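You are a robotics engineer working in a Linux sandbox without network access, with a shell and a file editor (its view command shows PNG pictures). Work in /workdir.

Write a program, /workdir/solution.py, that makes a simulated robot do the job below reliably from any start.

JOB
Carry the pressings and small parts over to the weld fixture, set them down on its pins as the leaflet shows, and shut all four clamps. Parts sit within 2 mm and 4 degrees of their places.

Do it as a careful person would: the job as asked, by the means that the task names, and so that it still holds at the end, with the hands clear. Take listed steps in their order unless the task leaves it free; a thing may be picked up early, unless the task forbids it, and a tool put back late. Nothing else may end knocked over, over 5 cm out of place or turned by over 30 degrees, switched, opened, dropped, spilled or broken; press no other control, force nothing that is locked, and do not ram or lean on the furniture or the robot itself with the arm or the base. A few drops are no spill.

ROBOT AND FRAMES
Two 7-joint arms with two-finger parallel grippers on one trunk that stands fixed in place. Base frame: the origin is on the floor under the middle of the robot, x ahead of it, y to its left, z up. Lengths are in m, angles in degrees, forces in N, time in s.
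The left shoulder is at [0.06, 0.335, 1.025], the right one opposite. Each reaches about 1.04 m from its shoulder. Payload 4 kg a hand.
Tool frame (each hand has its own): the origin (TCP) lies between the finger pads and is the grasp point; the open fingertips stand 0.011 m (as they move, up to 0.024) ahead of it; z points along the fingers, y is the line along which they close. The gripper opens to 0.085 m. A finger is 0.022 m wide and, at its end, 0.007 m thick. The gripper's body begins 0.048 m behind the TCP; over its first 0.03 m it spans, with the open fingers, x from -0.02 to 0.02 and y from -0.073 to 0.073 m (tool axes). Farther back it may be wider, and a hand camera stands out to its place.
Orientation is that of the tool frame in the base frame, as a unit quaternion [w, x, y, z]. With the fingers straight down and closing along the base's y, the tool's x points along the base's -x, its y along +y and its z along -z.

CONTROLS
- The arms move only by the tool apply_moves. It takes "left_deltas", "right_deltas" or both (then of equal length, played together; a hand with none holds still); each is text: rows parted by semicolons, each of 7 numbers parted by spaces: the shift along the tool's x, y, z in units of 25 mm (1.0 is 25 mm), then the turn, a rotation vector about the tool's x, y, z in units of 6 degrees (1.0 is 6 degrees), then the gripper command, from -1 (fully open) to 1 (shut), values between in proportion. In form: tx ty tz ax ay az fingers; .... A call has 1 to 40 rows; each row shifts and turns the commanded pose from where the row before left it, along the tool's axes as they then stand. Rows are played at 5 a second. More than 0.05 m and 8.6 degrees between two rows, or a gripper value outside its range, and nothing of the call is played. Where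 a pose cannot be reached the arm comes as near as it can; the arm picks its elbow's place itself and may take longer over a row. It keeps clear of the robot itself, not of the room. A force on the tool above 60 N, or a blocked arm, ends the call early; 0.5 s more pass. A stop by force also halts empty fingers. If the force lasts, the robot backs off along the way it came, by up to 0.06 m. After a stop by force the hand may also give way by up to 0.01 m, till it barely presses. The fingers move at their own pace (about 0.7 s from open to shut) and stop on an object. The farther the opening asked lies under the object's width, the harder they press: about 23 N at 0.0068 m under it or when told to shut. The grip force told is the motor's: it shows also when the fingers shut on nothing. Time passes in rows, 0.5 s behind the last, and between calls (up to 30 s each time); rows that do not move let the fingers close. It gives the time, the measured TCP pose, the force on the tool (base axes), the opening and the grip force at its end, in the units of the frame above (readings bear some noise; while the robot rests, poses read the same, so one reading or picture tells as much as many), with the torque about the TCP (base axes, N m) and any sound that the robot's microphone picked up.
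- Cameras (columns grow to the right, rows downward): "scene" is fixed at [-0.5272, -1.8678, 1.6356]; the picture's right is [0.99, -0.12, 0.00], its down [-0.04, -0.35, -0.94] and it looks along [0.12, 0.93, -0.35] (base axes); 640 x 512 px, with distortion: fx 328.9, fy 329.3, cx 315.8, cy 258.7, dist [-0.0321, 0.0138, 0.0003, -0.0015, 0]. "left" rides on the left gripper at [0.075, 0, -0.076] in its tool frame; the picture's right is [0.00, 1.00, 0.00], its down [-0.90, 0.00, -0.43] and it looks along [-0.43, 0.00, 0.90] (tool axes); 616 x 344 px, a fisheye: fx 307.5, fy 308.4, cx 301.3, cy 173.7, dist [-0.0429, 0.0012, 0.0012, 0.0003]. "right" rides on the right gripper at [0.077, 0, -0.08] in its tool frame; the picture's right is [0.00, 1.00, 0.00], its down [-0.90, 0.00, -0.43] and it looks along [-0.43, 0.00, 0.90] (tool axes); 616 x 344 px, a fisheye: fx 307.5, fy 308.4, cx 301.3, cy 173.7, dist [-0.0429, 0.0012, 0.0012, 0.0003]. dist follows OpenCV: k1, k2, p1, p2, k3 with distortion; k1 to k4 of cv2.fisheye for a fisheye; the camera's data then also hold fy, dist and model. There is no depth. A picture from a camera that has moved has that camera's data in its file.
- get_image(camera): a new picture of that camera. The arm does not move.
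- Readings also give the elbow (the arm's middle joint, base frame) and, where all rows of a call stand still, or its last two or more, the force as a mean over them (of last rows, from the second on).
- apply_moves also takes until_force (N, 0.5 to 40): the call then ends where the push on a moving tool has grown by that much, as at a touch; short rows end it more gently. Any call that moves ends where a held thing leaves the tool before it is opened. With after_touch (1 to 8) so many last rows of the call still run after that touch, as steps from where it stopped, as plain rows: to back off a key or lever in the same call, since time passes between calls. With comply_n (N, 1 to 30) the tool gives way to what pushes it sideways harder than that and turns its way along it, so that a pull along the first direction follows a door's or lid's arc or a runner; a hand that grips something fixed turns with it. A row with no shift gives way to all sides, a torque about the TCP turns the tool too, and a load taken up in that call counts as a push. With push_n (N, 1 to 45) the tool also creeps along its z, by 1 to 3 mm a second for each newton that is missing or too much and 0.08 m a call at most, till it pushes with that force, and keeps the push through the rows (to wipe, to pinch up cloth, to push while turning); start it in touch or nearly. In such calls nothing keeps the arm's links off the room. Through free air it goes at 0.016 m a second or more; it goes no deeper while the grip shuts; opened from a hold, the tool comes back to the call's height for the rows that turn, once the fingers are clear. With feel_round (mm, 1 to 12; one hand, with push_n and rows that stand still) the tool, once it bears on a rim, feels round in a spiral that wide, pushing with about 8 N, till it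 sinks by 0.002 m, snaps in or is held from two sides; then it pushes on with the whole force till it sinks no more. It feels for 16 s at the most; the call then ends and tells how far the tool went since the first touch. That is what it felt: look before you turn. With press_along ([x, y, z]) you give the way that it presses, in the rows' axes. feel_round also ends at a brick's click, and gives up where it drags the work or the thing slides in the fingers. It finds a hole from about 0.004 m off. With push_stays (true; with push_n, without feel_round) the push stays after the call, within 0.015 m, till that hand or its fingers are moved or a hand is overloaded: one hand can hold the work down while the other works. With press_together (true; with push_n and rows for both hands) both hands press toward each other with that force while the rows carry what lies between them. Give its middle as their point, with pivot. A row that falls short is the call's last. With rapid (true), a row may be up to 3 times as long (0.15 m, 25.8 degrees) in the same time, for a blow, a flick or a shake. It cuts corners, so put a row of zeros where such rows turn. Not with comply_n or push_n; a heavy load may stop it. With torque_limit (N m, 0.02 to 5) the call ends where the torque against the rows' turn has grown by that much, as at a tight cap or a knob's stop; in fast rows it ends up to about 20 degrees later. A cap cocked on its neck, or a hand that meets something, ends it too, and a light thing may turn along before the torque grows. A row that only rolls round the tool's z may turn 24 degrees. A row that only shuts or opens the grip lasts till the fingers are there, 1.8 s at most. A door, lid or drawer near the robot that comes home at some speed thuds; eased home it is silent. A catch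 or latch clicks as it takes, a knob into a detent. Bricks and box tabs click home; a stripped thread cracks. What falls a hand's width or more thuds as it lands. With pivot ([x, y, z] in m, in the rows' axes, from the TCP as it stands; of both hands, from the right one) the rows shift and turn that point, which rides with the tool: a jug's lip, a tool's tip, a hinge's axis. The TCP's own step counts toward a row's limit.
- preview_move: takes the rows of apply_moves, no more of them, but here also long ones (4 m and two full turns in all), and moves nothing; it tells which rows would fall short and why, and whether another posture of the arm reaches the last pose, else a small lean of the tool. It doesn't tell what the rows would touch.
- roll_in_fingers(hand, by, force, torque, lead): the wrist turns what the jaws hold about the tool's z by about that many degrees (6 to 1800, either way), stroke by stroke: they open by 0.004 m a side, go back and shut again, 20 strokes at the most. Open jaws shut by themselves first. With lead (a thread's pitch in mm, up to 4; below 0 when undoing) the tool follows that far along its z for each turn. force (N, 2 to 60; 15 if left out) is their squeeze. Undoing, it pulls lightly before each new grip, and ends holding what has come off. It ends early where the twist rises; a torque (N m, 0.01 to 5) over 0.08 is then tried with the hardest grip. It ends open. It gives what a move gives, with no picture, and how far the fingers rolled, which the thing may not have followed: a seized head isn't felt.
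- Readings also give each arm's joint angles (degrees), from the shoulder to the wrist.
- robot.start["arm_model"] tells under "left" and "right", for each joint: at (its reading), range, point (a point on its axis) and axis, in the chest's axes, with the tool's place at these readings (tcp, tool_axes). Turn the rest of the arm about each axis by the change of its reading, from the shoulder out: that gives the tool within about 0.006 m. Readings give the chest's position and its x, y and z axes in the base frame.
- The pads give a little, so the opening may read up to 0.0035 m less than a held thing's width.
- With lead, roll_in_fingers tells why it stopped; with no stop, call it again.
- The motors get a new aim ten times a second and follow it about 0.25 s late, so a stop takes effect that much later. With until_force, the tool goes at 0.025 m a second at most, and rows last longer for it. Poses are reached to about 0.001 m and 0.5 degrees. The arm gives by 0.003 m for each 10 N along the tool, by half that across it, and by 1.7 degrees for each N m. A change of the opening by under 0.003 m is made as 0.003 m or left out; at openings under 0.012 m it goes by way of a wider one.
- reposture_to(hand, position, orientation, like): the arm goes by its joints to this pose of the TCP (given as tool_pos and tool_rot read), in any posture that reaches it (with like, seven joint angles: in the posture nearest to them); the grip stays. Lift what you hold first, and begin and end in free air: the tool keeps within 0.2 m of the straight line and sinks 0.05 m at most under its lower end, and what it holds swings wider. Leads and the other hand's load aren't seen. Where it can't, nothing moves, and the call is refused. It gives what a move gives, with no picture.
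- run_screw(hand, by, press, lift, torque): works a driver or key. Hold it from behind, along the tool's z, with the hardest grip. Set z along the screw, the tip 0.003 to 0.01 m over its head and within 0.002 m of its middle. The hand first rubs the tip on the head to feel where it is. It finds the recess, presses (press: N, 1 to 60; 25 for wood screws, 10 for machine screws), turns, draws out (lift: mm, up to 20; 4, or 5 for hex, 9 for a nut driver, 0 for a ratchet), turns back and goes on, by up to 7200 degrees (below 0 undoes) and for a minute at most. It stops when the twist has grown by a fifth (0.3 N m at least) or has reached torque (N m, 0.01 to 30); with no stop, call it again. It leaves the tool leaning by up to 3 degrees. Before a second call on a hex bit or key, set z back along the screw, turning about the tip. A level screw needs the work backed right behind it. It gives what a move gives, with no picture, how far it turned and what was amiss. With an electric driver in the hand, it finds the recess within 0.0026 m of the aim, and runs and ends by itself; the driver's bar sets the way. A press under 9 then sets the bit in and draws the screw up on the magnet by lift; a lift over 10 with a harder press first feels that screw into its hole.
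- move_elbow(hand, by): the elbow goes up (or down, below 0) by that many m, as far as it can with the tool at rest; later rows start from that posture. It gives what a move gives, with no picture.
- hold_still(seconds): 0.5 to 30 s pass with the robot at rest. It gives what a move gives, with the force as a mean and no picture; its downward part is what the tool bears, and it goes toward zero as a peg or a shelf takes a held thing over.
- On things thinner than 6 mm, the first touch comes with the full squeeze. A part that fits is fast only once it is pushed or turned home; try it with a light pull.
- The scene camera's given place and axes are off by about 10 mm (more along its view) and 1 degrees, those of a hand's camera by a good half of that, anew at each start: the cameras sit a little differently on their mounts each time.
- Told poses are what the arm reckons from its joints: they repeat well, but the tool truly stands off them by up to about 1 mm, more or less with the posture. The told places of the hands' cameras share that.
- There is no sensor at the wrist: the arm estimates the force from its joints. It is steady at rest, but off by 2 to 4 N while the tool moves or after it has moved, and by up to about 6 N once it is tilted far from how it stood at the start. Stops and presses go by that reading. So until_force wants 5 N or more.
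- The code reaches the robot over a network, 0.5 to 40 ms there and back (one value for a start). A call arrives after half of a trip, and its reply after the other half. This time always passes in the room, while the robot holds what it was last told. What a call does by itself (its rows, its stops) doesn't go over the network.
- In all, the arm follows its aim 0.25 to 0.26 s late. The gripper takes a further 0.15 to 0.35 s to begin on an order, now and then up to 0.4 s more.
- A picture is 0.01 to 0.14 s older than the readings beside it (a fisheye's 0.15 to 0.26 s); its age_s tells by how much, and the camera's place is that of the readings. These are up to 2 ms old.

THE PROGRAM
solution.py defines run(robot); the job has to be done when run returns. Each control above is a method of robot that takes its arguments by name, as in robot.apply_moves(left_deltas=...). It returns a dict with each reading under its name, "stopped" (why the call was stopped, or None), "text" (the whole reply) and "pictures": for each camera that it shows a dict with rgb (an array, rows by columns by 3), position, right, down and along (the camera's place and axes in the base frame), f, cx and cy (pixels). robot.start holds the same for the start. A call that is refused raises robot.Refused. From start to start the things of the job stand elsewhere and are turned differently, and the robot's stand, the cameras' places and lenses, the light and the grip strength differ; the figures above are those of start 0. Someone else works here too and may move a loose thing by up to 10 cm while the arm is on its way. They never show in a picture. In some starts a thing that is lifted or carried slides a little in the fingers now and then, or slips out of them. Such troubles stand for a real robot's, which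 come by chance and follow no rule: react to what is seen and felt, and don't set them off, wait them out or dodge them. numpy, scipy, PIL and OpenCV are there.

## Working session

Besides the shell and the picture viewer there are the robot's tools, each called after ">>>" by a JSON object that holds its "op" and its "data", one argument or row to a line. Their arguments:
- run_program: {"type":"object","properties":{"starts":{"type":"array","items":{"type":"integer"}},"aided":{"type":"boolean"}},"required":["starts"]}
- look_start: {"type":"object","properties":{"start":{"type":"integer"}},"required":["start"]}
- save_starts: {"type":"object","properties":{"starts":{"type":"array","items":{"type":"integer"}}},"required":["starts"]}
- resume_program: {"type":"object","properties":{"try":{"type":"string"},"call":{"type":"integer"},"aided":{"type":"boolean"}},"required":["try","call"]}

Start 0 reads:
clock: 0.0
left_tool_pos: [0.5263, 0.1355, 1.0329]
left_tool_rot: [0.0, 0.001, 1.0, 0.0]
left_contact_force: [0.0, 0.0, 0.0]
left_moment: [0.0, 0.0, 0.0]
left_width: 0.085
left_finger_force: 0.0
left_joint angles: [2.1, 32.1, -36.7, 71.5, 18.8, 82.2, 143.1]
left_elbow: [0.2809, 0.328, 1.3829]
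right_tool_pos: [0.4863, -0.2438, 1.0643]
right_tool_rot: [0.0, 0.001, 1.0, 0.0]
right_contact_force: [0.0, 0.0, 0.0]
right_moment: [0.0, 0.0, 0.0]
right_width: 0.085
right_finger_force: 0.0
right_joint angles: [-28.5, 30.8, -67.3, 80.9, 28.3, 86.6, 142.6]
right_elbow: [0.2399, -0.4391, 1.389]
chest position: [0.0001, 0.0, 1.0248]
chest axes: [[1.0, -0.0004, 0.0], [0.0004, 1.0, 0.0], [0.0, 0.0, 1.0]]
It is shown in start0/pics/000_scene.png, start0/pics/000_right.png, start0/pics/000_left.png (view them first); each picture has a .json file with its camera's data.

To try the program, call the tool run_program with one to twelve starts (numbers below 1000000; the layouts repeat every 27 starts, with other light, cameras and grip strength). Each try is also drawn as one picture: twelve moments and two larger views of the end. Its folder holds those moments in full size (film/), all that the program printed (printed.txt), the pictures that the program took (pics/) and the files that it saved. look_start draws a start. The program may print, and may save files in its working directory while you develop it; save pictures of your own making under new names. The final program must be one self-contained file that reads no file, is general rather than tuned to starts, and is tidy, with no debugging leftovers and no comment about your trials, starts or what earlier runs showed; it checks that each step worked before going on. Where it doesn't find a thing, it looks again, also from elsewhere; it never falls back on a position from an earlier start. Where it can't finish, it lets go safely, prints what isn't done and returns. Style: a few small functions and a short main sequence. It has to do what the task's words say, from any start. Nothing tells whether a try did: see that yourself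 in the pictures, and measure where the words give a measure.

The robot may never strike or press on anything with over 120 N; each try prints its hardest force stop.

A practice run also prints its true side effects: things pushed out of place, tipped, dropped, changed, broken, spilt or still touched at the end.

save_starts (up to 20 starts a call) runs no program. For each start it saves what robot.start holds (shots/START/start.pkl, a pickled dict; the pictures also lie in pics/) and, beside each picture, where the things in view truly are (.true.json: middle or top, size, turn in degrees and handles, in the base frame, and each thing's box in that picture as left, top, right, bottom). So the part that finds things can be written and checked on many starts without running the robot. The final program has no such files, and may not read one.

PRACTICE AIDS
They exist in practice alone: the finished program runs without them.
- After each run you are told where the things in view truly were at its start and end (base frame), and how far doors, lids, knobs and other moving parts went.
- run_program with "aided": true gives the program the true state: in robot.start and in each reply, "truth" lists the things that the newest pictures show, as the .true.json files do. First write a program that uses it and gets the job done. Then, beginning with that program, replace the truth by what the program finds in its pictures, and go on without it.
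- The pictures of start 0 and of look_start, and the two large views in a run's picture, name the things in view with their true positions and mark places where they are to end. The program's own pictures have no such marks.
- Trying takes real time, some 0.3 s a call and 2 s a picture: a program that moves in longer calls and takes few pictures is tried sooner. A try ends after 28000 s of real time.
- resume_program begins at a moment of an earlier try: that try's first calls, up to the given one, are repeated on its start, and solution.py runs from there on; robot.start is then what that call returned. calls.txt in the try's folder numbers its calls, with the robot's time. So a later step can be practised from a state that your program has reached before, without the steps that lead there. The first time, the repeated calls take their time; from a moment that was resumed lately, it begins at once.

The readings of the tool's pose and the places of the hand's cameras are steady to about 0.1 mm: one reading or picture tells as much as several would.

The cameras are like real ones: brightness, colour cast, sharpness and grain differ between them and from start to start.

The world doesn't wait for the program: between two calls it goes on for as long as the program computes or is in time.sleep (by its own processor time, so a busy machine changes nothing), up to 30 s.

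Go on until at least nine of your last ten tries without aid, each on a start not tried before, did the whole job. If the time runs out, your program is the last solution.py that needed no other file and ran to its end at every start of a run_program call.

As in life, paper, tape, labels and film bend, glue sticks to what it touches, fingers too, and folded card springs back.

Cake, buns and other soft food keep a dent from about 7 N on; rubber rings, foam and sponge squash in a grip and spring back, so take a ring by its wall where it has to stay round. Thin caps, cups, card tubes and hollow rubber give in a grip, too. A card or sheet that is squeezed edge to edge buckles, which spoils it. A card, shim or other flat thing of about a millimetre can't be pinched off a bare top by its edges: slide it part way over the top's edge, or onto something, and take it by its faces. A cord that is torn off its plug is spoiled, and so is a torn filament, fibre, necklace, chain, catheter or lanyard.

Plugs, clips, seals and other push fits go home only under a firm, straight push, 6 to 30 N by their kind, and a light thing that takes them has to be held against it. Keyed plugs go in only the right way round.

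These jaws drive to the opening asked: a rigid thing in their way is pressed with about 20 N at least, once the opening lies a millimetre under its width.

```bash
cd /workdir; ls -laR . | head -50; cat start0/pics/*.json; nproc; free -g; python3 -c "import cv2, numpy, scipy; print(cv2.__version__, numpy.__version__, scipy.__version__)"
```

```text
.:
total 16
drwxr-xr-x  4 agent agent 4096 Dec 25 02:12 .
drwxr-xr-x 22 root  root  4096 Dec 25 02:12 ..
drwxr-xr-x  2 agent agent 4096 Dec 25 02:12 pics
drwxr-xr-x  3 agent agent 4096 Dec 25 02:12 start0

./pics:
total 8
drwxr-xr-x 2 agent agent 4096 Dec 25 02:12 .
drwxr-xr-x 4 agent agent 4096 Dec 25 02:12 ..

./start0:
total 12
drwxr-xr-x 3 agent agent 4096 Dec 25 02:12 .
drwxr-xr-x 4 agent agent 4096 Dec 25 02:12 ..
drwxr-xr-x 2 agent agent 4096 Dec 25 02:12 pics

./start0/pics:
total 1160
drwxr-xr-x 2 agent agent   4096 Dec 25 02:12 .
drwxr-xr-x 3 agent agent   4096 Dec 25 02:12 ..
-rw-r--r-- 1 agent agent    273 Jan  1  1970 000_left.json
-rw-r--r-- 1 agent agent 316852 Jan  1  1970 000_left.png
-rw-r--r-- 1 agent agent    272 Jan  1  1970 000_right.json
-rw-r--r-- 1 agent agent 336737 Jan  1  1970 000_right.png
-rw-r--r-- 1 agent agent    277 Jan  1  1970 000_scene.json
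-rw-r--r-- 1 agent agent 507851 Jan  1  1970 000_scene.png
{"position": [0.4508, 0.1349, 1.1087], "right": [0.0007, 1.0, -0.0013], "down": [0.9025, -0.0001, 0.4309], "along": [0.4309, -0.0014, -0.9025], "f": 307.5, "cx": 301.3, "cy": 173.7, "fy": 308.4, "dist": [-0.0429, 0.0012, 0.0012, 0.0003], "model": "fisheye", "age_s": 0.211}{"position": [0.4096, -0.2435, 1.1448], "right": [0.0003, 1.0, -0.0021], "down": [0.9025, 0.0006, 0.4306], "along": [0.4306, -0.002, -0.9025], "f": 307.5, "cx": 301.3, "cy": 173.7, "fy": 308.4, "dist": [-0.0429, 0.0012, 0.0012, 0.0003], "model": "fisheye", "age_s": 0.227}{"position": [-0.5272, -1.8678, 1.6356], "right": [0.9923, -0.1242, 0.0], "down": [-0.0438, -0.35, -0.9357], "along": [0.1162, 0.9285, -0.3528], "f": 328.9, "cx": 315.8, "cy": 258.7, "fy": 329.3, "dist": [-0.0321, 0.0138, 0.0003, -0.0015, 0], "model": "radial", "age_s": 0.058}2
               total        used        free      shared  buff/cache   available
Mem:               3           0           3           0           0           3
Swap:              0           0           0
4.12.0 2.3.5 1.16.1
```

View /workdir/start0/pics/000_scene.png

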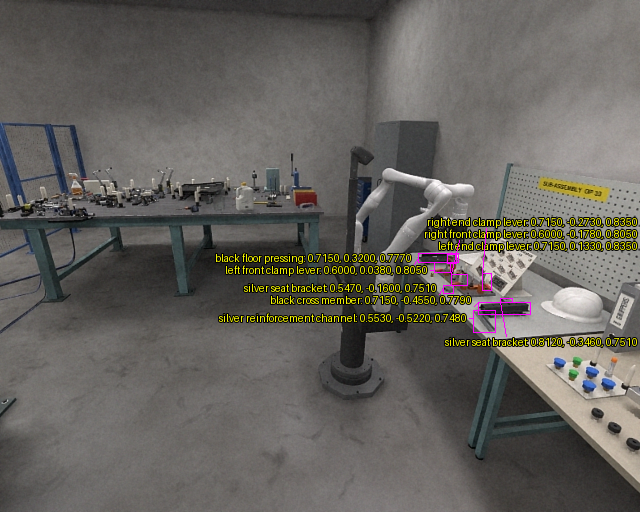

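View /workdir/start0/pics/000_left.png

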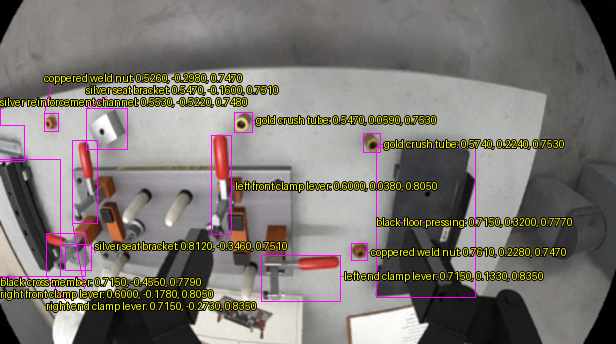

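View /workdir/start0/pics/000_right.png

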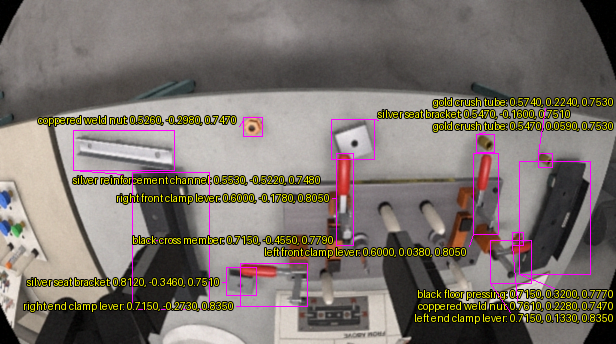

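>>> {"op": "save_starts", "data": {
  "starts": [0,1,2,3,4,5,6,7,8,9,10,11,12,13,14,15,16,17,18,19]
}}

```text
shots/0: start.pkl, pics/000_scene.true.json, pics/000_right.true.json, pics/000_left.true.json
shots/1: start.pkl, pics/000_scene.true.json, pics/000_right.true.json, pics/000_left.true.json
shots/2: start.pkl, pics/000_scene.true.json, pics/000_right.true.json, pics/000_left.true.json
shots/3: start.pkl, pics/000_scene.true.json, pics/000_right.true.json, pics/000_left.true.json
shots/4: start.pkl, pics/000_scene.true.json, pics/000_right.true.json, pics/000_left.true.json
shots/5: start.pkl, pics/000_scene.true.json, pics/000_right.true.json, pics/000_left.true.json
shots/6: start.pkl, pics/000_scene.true.json, pics/000_right.true.json, pics/000_left.true.json
shots/7: start.pkl, pics/000_scene.true.json, pics/000_right.true.json, pics/000_left.true.json
shots/8: start.pkl, pics/000_scene.true.json, pics/000_right.true.json, pics/000_left.true.json
shots/9: start.pkl, pics/000_scene.true.json, pics/000_right.true.json, pics/000_left.true.json
shots/10: start.pkl, pics/000_scene.true.json, pics/000_right.true.json, pics/000_left.true.json
shots/11: start.pkl, pics/000_scene.true.json, pics/000_right.true.json, pics/000_left.true.json
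shots/12: start.pkl, pics/000_scene.true.json, pics/000_right.true.json, pics/000_left.true.json
shots/13: start.pkl, pics/000_scene.true.json, pics/000_right.true.json, pics/000_left.true.json
shots/14: start.pkl, pics/000_scene.true.json, pics/000_right.true.json, pics/000_left.true.json
shots/15: start.pkl, pics/000_scene.true.json, pics/000_right.true.json, pics/000_left.true.json
shots/16: start.pkl, pics/000_scene.true.json, pics/000_right.true.json, pics/000_left.true.json
shots/17: start.pkl, pics/000_scene.true.json, pics/000_right.true.json, pics/000_left.true.json
shots/18: start.pkl, pics/000_scene.true.json, pics/000_right.true.json, pics/000_left.true.json
shots/19: start.pkl, pics/000_scene.true.json, pics/000_right.true.json, pics/000_left.true.json
```

>>> {"op": "look_start", "data": {
  "start": 1
}}

```text
clock: 0.0
left_tool_pos: [0.4137, 0.2004, 1.1228]
left_tool_rot: [0.0, 0.0, 1.0, 0.0]
left_contact_force: [0.0, 0.0, 0.0]
left_moment: [0.0, 0.0, 0.0]
left_width: 0.0851
left_finger_force: 0.0
left_joint angles: [-5.4, 10.7, -31.5, 82.2, 5.5, 88.7, 154.2]
left_elbow: [0.1341, 0.3431, 1.439]
right_tool_pos: [0.4323, -0.1566, 1.1168]
right_tool_rot: [0.001, 0.0, 1.0, 0.0]
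right_contact_force: [0.0, 0.0, 0.0]
right_moment: [0.0, 0.0, 0.0]
right_width: 0.0851
right_finger_force: 0.1
right_joint angles: [-2.6, 16.9, -38.7, 77.3, 10.5, 89.4, 145.0]
right_elbow: [0.178, -0.3419, 1.4289]
chest position: [-0.0, -0.0, 1.0247]
chest axes: [[1.0, -0.0004, 0.0], [0.0004, 1.0, 0.0], [0.0, 0.0, 1.0]]
pictures: runs/002_start1/pics/000_scene.png, runs/002_start1/pics/000_right.png, runs/002_start1/pics/000_left.png
```

```bash
cd /workdir; ls -R shots/0 runs; cat shots/0/pics/000_left.true.json; echo; cat shots/0/pics/000_scene.true.json; python3 -c "
import pickle
d=pickle.load(open('shots/0/start.pkl','rb'))
for k,v in d.items():
    if k=='pictures':
        for c,p in v.items(): print(c,{a:(b if a!='rgb' else b.shape) for a,b in p.items()})
    else: print(k,':',v)
"
```

```text
runs:
002_start1

runs/002_start1:
pics

runs/002_start1/pics:
000_left.json
000_left.png
000_right.json
000_right.png
000_scene.json
000_scene.png

shots/0:
pics
start.pkl

shots/0/pics:
000_left.json
000_left.png
000_left.true.json
000_right.json
000_right.png
000_right.true.json
000_scene.json
000_scene.png
000_scene.true.json
{"time_s": 0.0, "things": [{"name": "black floor pressing", "centre": [0.715, 0.32, 0.777], "size": [0.28, 0.112, 0.026], "yaw": 0.0, "tilt": 0, "foot_top_z": [0.764, 0.79], "box": [376, 147, 475, 297]}, {"name": "silver reinforcement channel", "centre": [0.553, -0.522, 0.748], "size": [0.19, 0.031, 0.016], "yaw": 80.0, "tilt": 0, "foot_top_z": [0.74, 0.756], "box": [-24, 125, 24, 161]}, {"name": "black cross member", "centre": [0.715, -0.455, 0.779], "size": [0.26, 0.08, 0.03], "yaw": 0.0, "tilt": 0, "foot_top_z": [0.764, 0.794], "box": [-3, 159, 60, 276]}, {"name": "gold crush tube", "centre": [0.547, 0.059, 0.753], "size": [0.018, 0.017, 0.026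], "yaw": -42.0, "tilt": 0, "foot_top_z": [0.74, 0.766], "box": [234, 112, 252, 132]}, {"name": "silver seat bracket", "centre": [0.547, -0.16, 0.751], "size": [0.04, 0.051, 0.022], "yaw": -160.0, "tilt": 0, "foot_top_z": [0.74, 0.762], "box": [86, 108, 127, 149]}, {"name": "coppered weld nut", "centre": [0.761, 0.228, 0.747], "size": [0.026, 0.025, 0.013], "yaw": -34.0, "tilt": 0, "foot_top_z": [0.74, 0.753], "box": [351, 243, 367, 260]}, {"name": "gold crush tube", "centre": [0.574, 0.224, 0.753], "size": [0.018, 0.017, 0.026], "yaw": -117.0, "tilt": 0, "foot_top_z": [0.74, 0.766], "box": [363, 133, 380, 152]}, {"name": "silver seat bracket", "centre": [0.812, -0.346, 0.751], "size": [0.04, 0.051, 0.022], "yaw": -11.0, "tilt": 0, "foot_top_z": [0.74, 0.762], "box": [65, 244, 91, 270]}, {"name": "coppered weld nut", "centre": [0.526, -0.298, 0.747], "size": [0.026, 0.025, 0.013], "yaw": 109.0, "tilt": 0, "foot_top_z": [0.74, 0.753], "box": [44, 113, 58, 131]}, {"name": "left front clamp lever", "centre": [0.6, 0.038, 0.805], "handles": [[0.576, 0.038, 0.795]], "moves": "turns", "axis": [0.0, -1.0, 0.0], "pivot": [0.636, 0.038, 0.8], "now": 95.0, "shut_open": [0.0, 95.0], "box": [211, 135, 231, 234]}, {"name": "left end clamp lever", "centre": [0.715, 0.133, 0.835], "handles": [[0.715, 0.157, 0.823]], "moves": "turns", "axis": [-1.0, 0.0, 0.0], "pivot": [0.715, 0.098, 0.828], "now": 95.0, "shut_open": [0.0, 95.0], "box": [261, 255, 340, 301]}, {"name": "right front clamp lever", "centre": [0.6, -0.178, 0.805], "handles": [[0.576, -0.178, 0.795]], "moves": "turns", "axis": [0.0, -1.0, 0.0], "pivot": [0.636, -0.178, 0.8], "now": 95.0, "shut_open": [0.0, 95.0], "box": [72, 140, 97, 223]}, {"name": "right end clamp lever", "centre": [0.715, -0.273, 0.835], "handles": [[0.715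, -0.298, 0.823]], "moves": "turns", "axis": [1.0, 0.0, 0.0], "pivot": [0.715, -0.238, 0.828], "now": 95.0, "shut_open": [0.0, 95.0], "box": [46, 233, 85, 276]}]}
{"time_s": 0.0, "things": [{"name": "black floor pressing", "centre": [0.715, 0.32, 0.777], "size": [0.28, 0.112, 0.026], "yaw": 0.0, "tilt": 0, "foot_top_z": [0.764, 0.79], "box": [418, 253, 458, 262]}, {"name": "silver reinforcement channel", "centre": [0.553, -0.522, 0.748], "size": [0.19, 0.031, 0.016], "yaw": 80.0, "tilt": 0, "foot_top_z": [0.74, 0.756], "box": [473, 310, 495, 332]}, {"name": "black cross member", "centre": [0.715, -0.455, 0.779], "size": [0.26, 0.08, 0.03], "yaw": 0.0, "tilt": 0, "foot_top_z": [0.764, 0.794], "box": [478, 302, 530, 314]}, {"name": "gold crush tube", "centre": [0.547, 0.059, 0.753], "size": [0.018, 0.017, 0.026], "yaw": -42.0, "tilt": 0, "foot_top_z": [0.74, 0.766]}, {"name": "silver seat bracket", "centre": [0.547, -0.16, 0.751], "size": [0.04, 0.051, 0.022], "yaw": -160.0, "tilt": 0, "foot_top_z": [0.74, 0.762], "box": [443, 285, 453, 293]}, {"name": "coppered weld nut", "centre": [0.761, 0.228, 0.747], "size": [0.026, 0.025, 0.013], "yaw": -34.0, "tilt": 0, "foot_top_z": [0.74, 0.753]}, {"name": "gold crush tube", "centre": [0.574, 0.224, 0.753], "size": [0.018, 0.017, 0.026], "yaw": -117.0, "tilt": 0, "foot_top_z": [0.74, 0.766]}, {"name": "silver seat bracket", "centre": [0.812, -0.346, 0.751], "size": [0.04, 0.051, 0.022], "yaw": -11.0, "tilt": 0, "foot_top_z": [0.74, 0.762], "box": [500, 298, 512, 302]}, {"name": "coppered weld nut", "centre": [0.526, -0.298, 0.747], "size": [0.026, 0.025, 0.013], "yaw": 109.0, "tilt": 0, "foot_top_z": [0.74, 0.753]}, {"name": "left front clamp lever", "centre": [0.6, 0.038, 0.805], "handles": [[0.576, 0.038, 0.795]], "moves": "turns",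 "axis": [0.0, -1.0, 0.0], "pivot": [0.636, 0.038, 0.8], "now": 95.0, "shut_open": [0.0, 95.0], "box": [434, 262, 450, 272]}, {"name": "left end clamp lever", "centre": [0.715, 0.133, 0.835], "handles": [[0.715, 0.157, 0.823]], "moves": "turns", "axis": [-1.0, 0.0, 0.0], "pivot": [0.715, 0.098, 0.828], "now": 95.0, "shut_open": [0.0, 95.0], "box": [447, 254, 456, 263]}, {"name": "right front clamp lever", "centre": [0.6, -0.178, 0.805], "handles": [[0.576, -0.178, 0.795]], "moves": "turns", "axis": [0.0, -1.0, 0.0], "pivot": [0.636, -0.178, 0.8], "now": 95.0, "shut_open": [0.0, 95.0], "box": [451, 274, 467, 285]}, {"name": "right end clamp lever", "centre": [0.715, -0.273, 0.835], "handles": [[0.715, -0.298, 0.823]], "moves": "turns", "axis": [1.0, 0.0, 0.0], "pivot": [0.715, -0.238, 0.828], "now": 95.0, "shut_open": [0.0, 95.0], "box": [482, 273, 491, 290]}]}stopped : None
text : clock: 0.0
left_tool_pos: [0.5263, 0.1355, 1.0329]
left_tool_rot: [0.0, 0.001, 1.0, 0.0]
left_contact_force: [0.0, 0.0, 0.0]
left_moment: [0.0, 0.0, 0.0]
left_width: 0.085
left_finger_force: 0.0
left_joint angles: [2.1, 32.1, -36.7, 71.5, 18.8, 82.2, 143.1]
left_elbow: [0.2809, 0.328, 1.3829]
right_tool_pos: [0.4863, -0.2438, 1.0643]
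right_tool_rot: [0.0, 0.001, 1.0, 0.0]
right_contact_force: [0.0, 0.0, 0.0]
right_moment: [0.0, 0.0, 0.0]
right_width: 0.085
right_finger_force: 0.0
right_joint angles: [-28.5, 30.8, -67.3, 80.9, 28.3, 86.6, 142.6]
right_elbow: [0.2399, -0.4391, 1.389]
chest position: [0.0001, 0.0, 1.0248]
chest axes: [[1.0, -0.0004, 0.0], [0.0004, 1.0, 0.0], [0.0, 0.0, 1.0]]
clock : 0.0
left_tool_pos : [0.5263, 0.1355, 1.0329]
left_tool_rot : [0.0, 0.001, 1.0, 0.0]
left_contact_force : [0.0, 0.0, 0.0]
left_moment : [0.0, 0.0, 0.0]
left_width : 0.085
left_finger_force : 0.0
left_joint angles : [2.1, 32.1, -36.7, 71.5, 18.8, 82.2, 143.1]
left_elbow : [0.2809, 0.328, 1.3829]
right_tool_pos : [0.4863, -0.2438, 1.0643]
right_tool_rot : [0.0, 0.001, 1.0, 0.0]
right_contact_force : [0.0, 0.0, 0.0]
right_moment : [0.0, 0.0, 0.0]
right_width : 0.085
right_finger_force : 0.0
right_joint angles : [-28.5, 30.8, -67.3, 80.9, 28.3, 86.6, 142.6]
right_elbow : [0.2399, -0.4391, 1.389]
chest position : [0.0001, 0.0, 1.0248]
chest axes : [[1.0, -0.0004, 0.0], [0.0004, 1.0, 0.0], [0.0, 0.0, 1.0]]
scene {'position': array([-0.5272, -1.8678,  1.6356]), 'right': array([ 0.9923, -0.1242,  0.    ]), 'down': array([-0.0438, -0.35  , -0.9357]), 'along': array([ 0.1162,  0.9285, -0.3528]), 'f': 328.9, 'cx': 315.8, 'cy': 258.7, 'fy': 329.3, 'dist': array([-0.0321,  0.0138,  0.0003, -0.0015,  0.    ]), 'model': 'radial', 'age_s': 0.058, 'rgb': (512, 640, 3)}
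right {'position': array([ 0.4096, -0.2435,  1.1448]), 'right': array([ 3.0e-04,  1.0e+00, -2.1e-03]), 'down': array([9.025e-01, 6.000e-04, 4.306e-01]), 'along': array([ 0.4306, -0.002 , -0.9025]), 'f': 307.5, 'cx': 301.3, 'cy': 173.7, 'fy': 308.4, 'dist': array([-0.0429,  0.0012,  0.0012,  0.0003]), 'model': 'fisheye', 'age_s': 0.227, 'rgb': (344, 616, 3)}
left {'position': array([0.4508, 0.1349, 1.1087]), 'right': array([ 7.0e-04,  1.0e+00, -1.3e-03]), 'down': array([ 9.025e-01, -1.000e-04,  4.309e-01]), 'along': array([ 0.4309, -0.0014, -0.9025]), 'f': 307.5, 'cx': 301.3, 'cy': 173.7, 'fy': 308.4, 'dist': array([-0.0429,  0.0012,  0.0012,  0.0003]), 'model': 'fisheye', 'age_s': 0.211, 'rgb': (344, 616, 3)}
arm_model : {'left': {'at': [2.09, 32.15, -36.74, 71.48, 18.76, 82.18, 143.07], 'range': [[-175.0, 175.0], [-126.0, 126.0], [-175.0, 175.0], [2.0, 145.0], [-175.0, 175.0], [-117.0, 117.0], [-175.0, 175.0]], 'point': [[0.06, 0.33, -0.1284], [0.0602, 0.3354, 0.0], [0.1723, 0.3377, 0.1781], [0.2808, 0.3286, 0.3583], [0.4422, 0.1993, 0.3321], [0.5259, 0.1359, 0.3177], [0.526, 0.1358, 0.1503]], 'axis': [[0.0, 0.0, -1.0], [0.0365, 0.9993, 0.0], [0.5318, -0.0194, 0.8467], [0.5354, 0.7824, -0.3183], [0.7911, -0.5965, -0.1354], [0.602, 0.7985, 0.0004], [0.0007, 0.0, -1.0]], 'slides': [False, False, False, False, False, False, False], 'tcp': [0.5261, 0.1358, 0.0082], 'tool_axes': [[-1.0, 0.0016, -0.0007], [0.0016, 1.0, 0.0], [0.0007, 0.0, -1.0]]}, 'right': {'at': [-28.54, 30.75, -67.31, 80.92, 28.25, 86.6, 142.58], 'range': [[-175.0, 175.0], [-126.0, 126.0], [-175.0, 175.0], [2.0, 145.0], [-175.0, 175.0], [-117.0, 117.0], [-175.0, 175.0]], 'point': [[0.06, -0.33, -0.1284], [0.0574, -0.3347, 0.0], [0.1489, -0.3917, 0.1808], [0.2401, -0.4385, 0.3646], [0.4023, -0.3078, 0.3553],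 [0.4863, -0.2435, 0.349], [0.4863, -0.2435, 0.1816]], 'axis': [[0.0, 0.0, 1.0], [0.4778, 0.8785, 0.0], [-0.4492, 0.2443, -0.8594], [-0.5122, 0.7177, 0.4717], [-0.7937, -0.6054, 0.0592], [-0.6065, 0.7951, -0.0009], [-0.0006, 0.0007, 1.0]], 'slides': [False, False, False, False, False, False, False], 'tcp': [0.4863, -0.2436, 0.0395], 'tool_axes': [[-1.0, 0.0015, -0.0006], [0.0015, 1.0, -0.0007], [0.0006, -0.0007, -1.0]]}}
```

View /workdir/runs/002_start1/pics/000_scene.png

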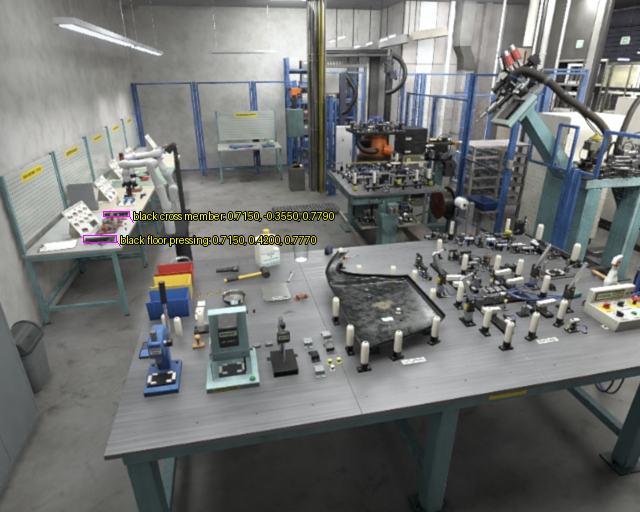

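View /workdir/runs/002_start1/pics/000_left.png

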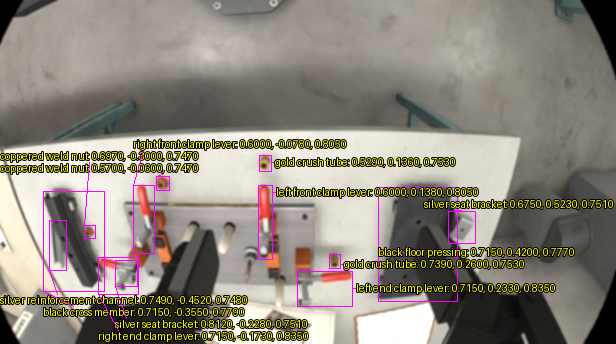

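>>> {"op": "save_starts", "data": {
  "starts": [20,21,22,23,24,25,26,27,28]
}}

```text
shots/20: start.pkl, pics/000_scene.true.json, pics/000_right.true.json, pics/000_left.true.json
shots/21: start.pkl, pics/000_scene.true.json, pics/000_right.true.json, pics/000_left.true.json
shots/22: start.pkl, pics/000_scene.true.json, pics/000_right.true.json, pics/000_left.true.json
shots/23: start.pkl, pics/000_scene.true.json, pics/000_right.true.json, pics/000_left.true.json
shots/24: start.pkl, pics/000_scene.true.json, pics/000_right.true.json, pics/000_left.true.json
shots/25: start.pkl, pics/000_scene.true.json, pics/000_right.true.json, pics/000_left.true.json
shots/26: start.pkl, pics/000_scene.true.json, pics/000_right.true.json, pics/000_left.true.json
shots/27: start.pkl, pics/000_scene.true.json, pics/000_right.true.json, pics/000_left.true.json
shots/28: start.pkl, pics/000_scene.true.json, pics/000_right.true.json, pics/000_left.true.json
```

```bash
cd /workdir; cat > /tmp/dump.py <<'E'
import json,glob,pickle,sys
for s in range(29):
    th={}
    for f in glob.glob(f'shots/{s}/pics/*.true.json'):
        for t in json.load(open(f))['things']:
            th[(t['name'],tuple(t['centre']))]=t
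    d=pickle.load(open(f'shots/{s}/start.pkl','rb'))
    print('== start',s,d['left_tool_pos'],d['right_tool_pos'],d['chest position'])
    for k in sorted(th):
        t=th[k]
        if 'lever' in t['name']:
            if t['name'].startswith('left'): print('  ',t['name'],t['centre'],t['handles'],t['pivot'],t['axis'],t['now'])
        else: print('  ',t['name'],t['centre'],t['size'],t['yaw'],t['tilt'])
E
python3 /tmp/dump.py | head -170
```

```text
== start 0 [0.5263, 0.1355, 1.0329] [0.4863, -0.2438, 1.0643] [0.0001, 0.0, 1.0248]
   black cross member [0.715, -0.455, 0.779] [0.26, 0.08, 0.03] 0.0 0
   black floor pressing [0.715, 0.32, 0.777] [0.28, 0.112, 0.026] 0.0 0
   coppered weld nut [0.526, -0.298, 0.747] [0.026, 0.025, 0.013] 109.0 0
   coppered weld nut [0.761, 0.228, 0.747] [0.026, 0.025, 0.013] -34.0 0
   gold crush tube [0.547, 0.059, 0.753] [0.018, 0.017, 0.026] -42.0 0
   gold crush tube [0.574, 0.224, 0.753] [0.018, 0.017, 0.026] -117.0 0
   left end clamp lever [0.715, 0.133, 0.835] [[0.715, 0.157, 0.823]] [0.715, 0.098, 0.828] [-1.0, 0.0, 0.0] 95.0
   left front clamp lever [0.6, 0.038, 0.805] [[0.576, 0.038, 0.795]] [0.636, 0.038, 0.8] [0.0, -1.0, 0.0] 95.0
   silver reinforcement channel [0.553, -0.522, 0.748] [0.19, 0.031, 0.016] 80.0 0
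   silver seat bracket [0.547, -0.16, 0.751] [0.04, 0.051, 0.022] -160.0 0
   silver seat bracket [0.812, -0.346, 0.751] [0.04, 0.051, 0.022] -11.0 0
== start 1 [0.4137, 0.2004, 1.1228] [0.4323, -0.1566, 1.1168] [-0.0, -0.0, 1.0247]
   black cross member [0.715, -0.355, 0.779] [0.26, 0.08, 0.03] 0.0 0
   black floor pressing [0.715, 0.42, 0.777] [0.28, 0.112, 0.026] 0.0 0
   coppered weld nut [0.57, -0.06, 0.747] [0.026, 0.025, 0.013] 140.0 0
   coppered weld nut [0.697, -0.3, 0.747] [0.026, 0.025, 0.013] -21.0 0
   gold crush tube [0.529, 0.136, 0.753] [0.018, 0.017, 0.026] 88.0 0
   gold crush tube [0.739, 0.26, 0.753] [0.018, 0.017, 0.026] 89.0 0
   left end clamp lever [0.715, 0.233, 0.835] [[0.715, 0.257, 0.823]] [0.715, 0.198, 0.828] [-1.0, 0.0, 0.0] 95.0
   left front clamp lever [0.6, 0.138, 0.805] [[0.576, 0.138, 0.795]] [0.636, 0.138, 0.8] [0.0, -1.0, 0.0] 95.0
   silver reinforcement channel [0.749, -0.452, 0.748] [0.19, 0.031, 0.016] 152.0 0
   silver seat bracket [0.675, 0.523, 0.751] [0.04, 0.051, 0.022] 67.0 0
   silver seat bracket [0.812, -0.228, 0.751] [0.04, 0.051, 0.022] 76.0 0
== start 2 [0.4136, 0.2019, 1.105] [0.4485, -0.1016, 1.0893] [-0.0, -0.0001, 1.0249]
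   black cross member [0.715, -0.405, 0.779] [0.26, 0.08, 0.03] 0.0 0
   black floor pressing [0.715, 0.37, 0.777] [0.28, 0.112, 0.026] 0.0 0
   coppered weld nut [0.524, 0.366, 0.747] [0.026, 0.025, 0.013] 34.0 0
   coppered weld nut [0.54, -0.212, 0.747] [0.026, 0.025, 0.013] 115.0 0
   gold crush tube [0.547, 0.231, 0.753] [0.018, 0.017, 0.026] 155.0 0
   gold crush tube [0.6, 0.28, 0.753] [0.018, 0.017, 0.026] -147.0 0
   left end clamp lever [0.715, 0.183, 0.835] [[0.715, 0.207, 0.823]] [0.715, 0.148, 0.828] [-1.0, 0.0, 0.0] 95.0
   left front clamp lever [0.6, 0.088, 0.805] [[0.576, 0.088, 0.795]] [0.636, 0.088, 0.8] [0.0, -1.0, 0.0] 95.0
   silver reinforcement channel [0.541, -0.354, 0.748] [0.19, 0.031, 0.016] -91.0 0
   silver seat bracket [0.618, -0.273, 0.751] [0.04, 0.051, 0.022] 170.0 0
   silver seat bracket [0.813, 0.482, 0.751] [0.04, 0.051, 0.022] -105.0 0
== start 3 [0.3735, -0.0392, 1.0001] [0.4293, -0.4569, 1.0957] [0.0, 0.0001, 1.0247]
   black cross member [0.219, -0.792, 0.779] [0.26, 0.08, 0.03] -45.0 0
   black floor pressing [0.767, -0.244, 0.777] [0.28, 0.112, 0.026] -45.0 0
   coppered weld nut [0.449, -0.331, 0.747] [0.026, 0.025, 0.013] -126.0 0
   coppered weld nut [0.595, -0.138, 0.747] [0.026, 0.025, 0.013] 151.0 0
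   gold crush tube [0.406, -0.344, 0.753] [0.018, 0.017, 0.026] -34.0 0
   gold crush tube [0.579, -0.22, 0.753] [0.018, 0.017, 0.026] 89.0 0
   left end clamp lever [0.635, -0.376, 0.835] [[0.652, -0.359, 0.823]] [0.61, -0.401, 0.828] [-0.71, 0.71, 0.0] 95.0
   left front clamp lever [0.487, -0.362, 0.805] [[0.47, -0.345, 0.795]] [0.512, -0.387, 0.8] [-0.71, -0.71, 0.0] 95.0
   silver reinforcement channel [0.052, -0.727, 0.748] [0.19, 0.031, 0.016] -133.0 0
   silver seat bracket [0.213, -0.636, 0.751] [0.04, 0.051, 0.022] 124.0 0
   silver seat bracket [0.693, -0.355, 0.751] [0.04, 0.051, 0.022] 66.0 0
== start 4 [0.4184, 0.1919, 1.1271] [0.439, -0.1362, 1.1067] [0.0, 0.0001, 1.0246]
   black cross member [0.715, -0.405, 0.779] [0.26, 0.08, 0.03] 0.0 0
   black floor pressing [0.715, 0.37, 0.777] [0.28, 0.112, 0.026] 0.0 0
   coppered weld nut [0.531, 0.14, 0.747] [0.026, 0.025, 0.013] -57.0 0
   coppered weld nut [0.554, -0.217, 0.747] [0.026, 0.025, 0.013] 135.0 0
   gold crush tube [0.547, -0.025, 0.753] [0.018, 0.017, 0.026] -32.0 0
   gold crush tube [0.796, 0.228, 0.753] [0.018, 0.017, 0.026] -129.0 0
   left end clamp lever [0.715, 0.183, 0.835] [[0.715, 0.207, 0.823]] [0.715, 0.148, 0.828] [-1.0, 0.0, 0.0] 95.0
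   left front clamp lever [0.6, 0.088, 0.805] [[0.576, 0.088, 0.795]] [0.636, 0.088, 0.8] [0.0, -1.0, 0.0] 95.0
   silver reinforcement channel [0.526, -0.388, 0.748] [0.19, 0.031, 0.016] -92.0 0
   silver seat bracket [0.693, 0.256, 0.751] [0.04, 0.051, 0.022] -130.0 0
   silver seat bracket [0.874, -0.279, 0.751] [0.04, 0.051, 0.022] -126.0 0
== start 5 [0.4667, 0.2784, 1.0293] [0.4188, -0.1906, 1.0952] [0.0, 0.0, 1.0249]
   black cross member [0.715, -0.405, 0.779] [0.26, 0.08, 0.03] 0.0 0
   black floor pressing [0.715, 0.37, 0.777] [0.28, 0.112, 0.026] 0.0 0
   coppered weld nut [0.539, 0.023, 0.747] [0.026, 0.025, 0.013] 142.0 0
   coppered weld nut [0.63, -0.254, 0.747] [0.026, 0.025, 0.013] 149.0 0
   gold crush tube [0.513, 0.297, 0.753] [0.018, 0.017, 0.026] 21.0 0
   gold crush tube [0.578, -0.115, 0.753] [0.018, 0.017, 0.026] 15.0 0
   left end clamp lever [0.715, 0.183, 0.835] [[0.715, 0.208, 0.823]] [0.715, 0.148, 0.828] [-1.0, 0.0, 0.0] 95.0
   left front clamp lever [0.6, 0.088, 0.805] [[0.576, 0.088, 0.795]] [0.636, 0.088, 0.8] [0.0, -1.0, 0.0] 95.0
   silver reinforcement channel [0.55, -0.366, 0.748] [0.19, 0.031, 0.016] -91.0 0
   silver seat bracket [0.566, 0.225, 0.751] [0.04, 0.051, 0.022] 164.0 0
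   silver seat bracket [0.741, -0.304, 0.751] [0.04, 0.051, 0.022] -150.0 0
== start 6 [0.4411, 0.1296, 1.0729] [0.4278, -0.1686, 1.115] [0.0001, 0.0001, 1.025]
   black cross member [0.715, -0.455, 0.779] [0.26, 0.08, 0.03] 0.0 0
   black floor pressing [0.715, 0.32, 0.777] [0.28, 0.112, 0.026] 0.0 0
   coppered weld nut [0.564, 0.056, 0.747] [0.026, 0.025, 0.013] 18.0 0
   coppered weld nut [0.812, -0.324, 0.747] [0.026, 0.025, 0.013] 40.0 0
   gold crush tube [0.581, 0.174, 0.753] [0.018, 0.017, 0.026] 86.0 0
   gold crush tube [0.647, 0.18, 0.753] [0.018, 0.017, 0.026] -39.0 0
   left end clamp lever [0.715, 0.133, 0.835] [[0.715, 0.158, 0.823]] [0.715, 0.098, 0.828] [-1.0, 0.0, 0.0] 95.0
   left front clamp lever [0.6, 0.038, 0.805] [[0.576, 0.038, 0.795]] [0.636, 0.038, 0.8] [0.0, -1.0, 0.0] 95.0
   silver reinforcement channel [0.53, -0.286, 0.748] [0.19, 0.031, 0.016] 110.0 0
   silver seat bracket [0.693, -0.351, 0.751] [0.04, 0.051, 0.022] 133.0 0
   silver seat bracket [0.733, 0.166, 0.751] [0.04, 0.051, 0.022] 74.0 0
== start 7 [0.5085, 0.1912, 1.04] [0.4403, -0.1319, 1.0405] [-0.0, -0.0, 1.0247]
   black cross member [0.715, -0.455, 0.779] [0.26, 0.08, 0.03] 0.0 0
   black floor pressing [0.682, 0.335, 0.777] [0.28, 0.112, 0.026] 5.0 0
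   coppered weld nut [0.573, -0.055, 0.747] [0.026, 0.025, 0.013] 166.0 0
   coppered weld nut [0.594, 0.0, 0.747] [0.026, 0.025, 0.013] -123.0 0
   gold crush tube [0.541, 0.017, 0.753] [0.018, 0.017, 0.026] 173.0 0
   gold crush tube [0.632, 0.213, 0.753] [0.018, 0.017, 0.026] 124.0 0
   left end clamp lever [0.715, 0.133, 0.835] [[0.715, 0.157, 0.823]] [0.715, 0.098, 0.828] [-1.0, 0.0, 0.0] 95.0
   left front clamp lever [0.6, 0.038, 0.805] [[0.576, 0.038, 0.795]] [0.636, 0.038, 0.8] [0.0, -1.0, 0.0] 95.0
   silver reinforcement channel [0.65, -0.556, 0.748] [0.19, 0.031, 0.016] -179.0 0
   silver seat bracket [0.72, 0.258, 0.751] [0.04, 0.051, 0.022] -95.0 0
   silver seat bracket [0.857, -0.23, 0.751] [0.04, 0.051, 0.022] -33.0 0
== start 8 [0.5119, 0.3622, 1.0621] [0.4458, -0.1123, 1.1015] [-0.0001, 0.0, 1.0249]
   black cross member [0.715, -0.305, 0.779] [0.26, 0.08, 0.03] 0.0 0
   black floor pressing [0.715, 0.47, 0.777] [0.28, 0.112, 0.026] 0.0 0
   coppered weld nut [0.515, -0.055, 0.747] [0.026, 0.025, 0.013] 96.0 0
   gold crush tube [0.678, 0.313, 0.753] [0.018, 0.017, 0.026] -142.0 0
   gold crush tube [0.697, 0.356, 0.753] [0.018, 0.017, 0.026] -130.0 0
   left end clamp lever [0.715, 0.283, 0.835] [[0.715, 0.307, 0.823]] [0.715, 0.248, 0.828] [-1.0, 0.0, 0.0] 95.0
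   left front clamp lever [0.6, 0.188, 0.805] [[0.576, 0.188, 0.795]] [0.636, 0.188, 0.8] [0.0, -1.0, 0.0] 95.0
   silver reinforcement channel [0.529, -0.349, 0.748] [0.19, 0.031, 0.016] 70.0 0
   silver seat bracket [0.562, 0.204, 0.751] [0.04, 0.051, 0.022] -161.0 0
   silver seat bracket [0.633, -0.174, 0.751] [0.04, 0.051, 0.022] -71.0 0
== start 9 [0.4738, 0.2654, 1.0761] [0.4335, -0.1534, 1.0812] [0.0001, -0.0001, 1.0249]
   black cross member [0.715, -0.405, 0.779] [0.26, 0.08, 0.03] 0.0 0
   black floor pressing [0.715, 0.37, 0.777] [0.28, 0.112, 0.026] 0.0 0
   coppered weld nut [0.512, 0.019, 0.747] [0.026, 0.025, 0.013] -48.0 0
   coppered weld nut [0.736, 0.252, 0.747] [0.026, 0.025, 0.013] -68.0 0
   gold crush tube [0.543, -0.097, 0.753] [0.018, 0.017, 0.026] 103.0 0
   gold crush tube [0.616, 0.24, 0.753] [0.018, 0.017, 0.026] -31.0 0
   left end clamp lever [0.715, 0.183, 0.835] [[0.715, 0.208, 0.823]] [0.715, 0.148, 0.828] [-1.0, 0.0, 0.0] 95.0
   left front clamp lever [0.6, 0.088, 0.805] [[0.576, 0.088, 0.795]] [0.636, 0.088, 0.8] [0.0, -1.0, 0.0] 95.0
   silver reinforcement channel [0.568, -0.344, 0.748] [0.19, 0.031, 0.016] -84.0 0
   silver seat bracket [0.759, -0.285, 0.751] [0.04, 0.051, 0.022] 42.0 0
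   silver seat bracket [0.837, 0.19, 0.751] [0.04, 0.051, 0.022] 16.0 0
== start 10 [0.4767, 0.2607, 1.0556] [0.5099, -0.188, 1.022] [0.0, 0.0, 1.0249]
   black cross member [0.715, -0.455, 0.779] [0.26, 0.08, 0.03] 0.0 0
   black floor pressing [0.726, 0.343, 0.777] [0.28, 0.112, 0.026] 11.0 0
   coppered weld nut [0.521, -0.097, 0.747] [0.026, 0.025, 0.013] -7.0 0
   coppered weld nut [0.532, 0.14, 0.747] [0.026, 0.025, 0.013] -52.0 0
   gold crush tube [0.502, 0.255, 0.753] [0.018, 0.017, 0.026] 129.0 0
   gold crush tube [0.53, 0.198, 0.753] [0.018, 0.017, 0.026] 47.0 0
   left end clamp lever [0.715, 0.133, 0.835] [[0.715, 0.157, 0.823]] [0.715, 0.098, 0.828] [-1.0, 0.0, 0.0] 95.0
   left front clamp lever [0.6, 0.038, 0.805] [[0.576, 0.038, 0.795]] [0.636, 0.038, 0.8] [0.0, -1.0, 0.0] 95.0
   silver reinforcement channel [0.532, -0.436, 0.748] [0.19, 0.031, 0.016] 86.0 0
   silver seat bracket [0.642, 0.238, 0.751] [0.04, 0.051, 0.022] -57.0 0
   silver seat bracket [0.65, -0.342, 0.751] [0.04, 0.051, 0.022] -58.0 0
== start 11 [0.4154, 0.1973, 1.1236] [0.4445, -0.116, 1.046] [0.0001, 0.0001, 1.0248]
   black cross member [0.715, -0.405, 0.779] [0.26, 0.08, 0.03] 0.0 0
   black floor pressing [0.585, 0.366, 0.772] [0.28, 0.112, 0.026] -1.0 10
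   coppered weld nut [0.567, -0.124, 0.747] [0.026, 0.025, 0.013] 120.0 0
   coppered weld nut [0.7, -0.328, 0.747] [0.026, 0.025, 0.013] -136.0 0
   gold crush tube [0.522, 0.127, 0.753] [0.018, 0.017, 0.026] -58.0 0
   gold crush tube [0.523, 0.236, 0.753] [0.018, 0.017, 0.026] 103.0 0
   left end clamp lever [0.715, 0.183, 0.835] [[0.715, 0.207, 0.823]] [0.715, 0.148, 0.828] [-1.0, 0.0, 0.0] 95.0
   left front clamp lever [0.6, 0.088, 0.805] [[0.576, 0.088, 0.795]] [0.636, 0.088, 0.8] [0.0, -1.0, 0.0] 95.0
   silver reinforcement channel [0.666, -0.272, 0.748] [0.19, 0.031, 0.016] -4.0 0
   silver seat bracket [0.531, 0.457, 0.751] [0.04, 0.051, 0.022] -23.0 0
   silver seat bracket [0.557, -0.011, 0.751] [0.04, 0.051, 0.022] -110.0 0
== start 12 [0.3996, 0.2272, 1.1146] [0.4419, -0.1275, 1.0922] [-0.0001, 0.0, 1.025]
   black cross member [0.715, -0.405, 0.779] [0.26, 0.08, 0.03] 0.0 0
   black floor pressing [0.715, 0.37, 0.777] [0.28, 0.112, 0.026] 0.0 0
   coppered weld nut [0.533, -0.049, 0.747] [0.026, 0.025, 0.013] 34.0 0
   coppered weld nut [0.554, 0.001, 0.747] [0.026, 0.025, 0.013] -91.0 0
   gold crush tube [0.521, 0.344, 0.753] [0.018, 0.017, 0.026] 54.0 0
   gold crush tube [0.561, 0.208, 0.753] [0.018, 0.017, 0.026] -155.0 0
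   left end clamp lever [0.715, 0.183, 0.835] [[0.715, 0.207, 0.823]] [0.715, 0.148, 0.828] [-1.0, 0.0, 0.0] 95.0
   left front clamp lever [0.6, 0.088, 0.805] [[0.576, 0.088, 0.795]] [0.636, 0.088, 0.8] [0.0, -1.0, 0.0] 95.0
   silver reinforcement channel [0.736, -0.504, 0.748] [0.19, 0.031, 0.016] -7.0 0
   silver seat bracket [0.553, -0.31, 0.751] [0.04, 0.051, 0.022] -55.0 0
   silver seat bracket [0.794, 0.241, 0.751] [0.04, 0.051, 0.022] 108.0 0
== start 13 [0.4356, 0.1468, 1.0647] [0.4289, -0.1663, 1.0744] [-0.0001, -0.0, 1.0248]
   black cross member [0.715, -0.405, 0.779] [0.26, 0.08, 0.03] 0.0 0
   black floor pressing [0.715, 0.37, 0.777] [0.28, 0.112, 0.026] 0.0 0
   coppered weld nut [0.845, 0.238, 0.747] [0.026, 0.025, 0.013] -60.0 0
   coppered weld nut [0.872, -0.319, 0.747] [0.026, 0.025, 0.013] 6.0 0
   gold crush tube [0.574, 0.229, 0.753] [0.018, 0.017, 0.026] 86.0 0
   gold crush tube [0.596, 0.269, 0.753] [0.018, 0.017, 0.026] -7.0 0
   left end clamp lever [0.715, 0.183, 0.835] [[0.715, 0.208, 0.823]] [0.715, 0.148, 0.828] [-1.0, 0.0, 0.0] 95.0
   left front clamp lever [0.6, 0.088, 0.805] [[0.576, 0.088, 0.795]] [0.636, 0.088, 0.8] [0.0, -1.0, 0.0] 95.0
   silver reinforcement channel [0.628, -0.529, 0.748] [0.19, 0.031, 0.016] 1.0 0
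   silver seat bracket [0.558, 0.112, 0.751] [0.04, 0.051, 0.022] 94.0 0
   silver seat bracket [0.716, -0.277, 0.751] [0.04, 0.051, 0.022] 30.0 0
== start 14 [0.434, 0.1517, 1.1117] [0.4155, -0.1973, 1.1185] [0.0002, 0.0001, 1.0248]
   black cross member [0.715, -0.405, 0.779] [0.26, 0.08, 0.03] 0.0 0
   black floor pressing [0.715, 0.37, 0.777] [0.28, 0.112, 0.026] 0.0 0Traceback (most recent call last):
  File "/tmp/dump.py", line 13, in <module>
    else: print('  ',t['name'],t['centre'],t['size'],t['yaw'],t['tilt'])
          ~~~~~^^^^^^^^^^^^^^^^^^^^^^^^^^^^^^^^^^^^^^^^^^^^^^^^^^^^^^^^^
BrokenPipeError: [Errno 32] Broken pipe
```

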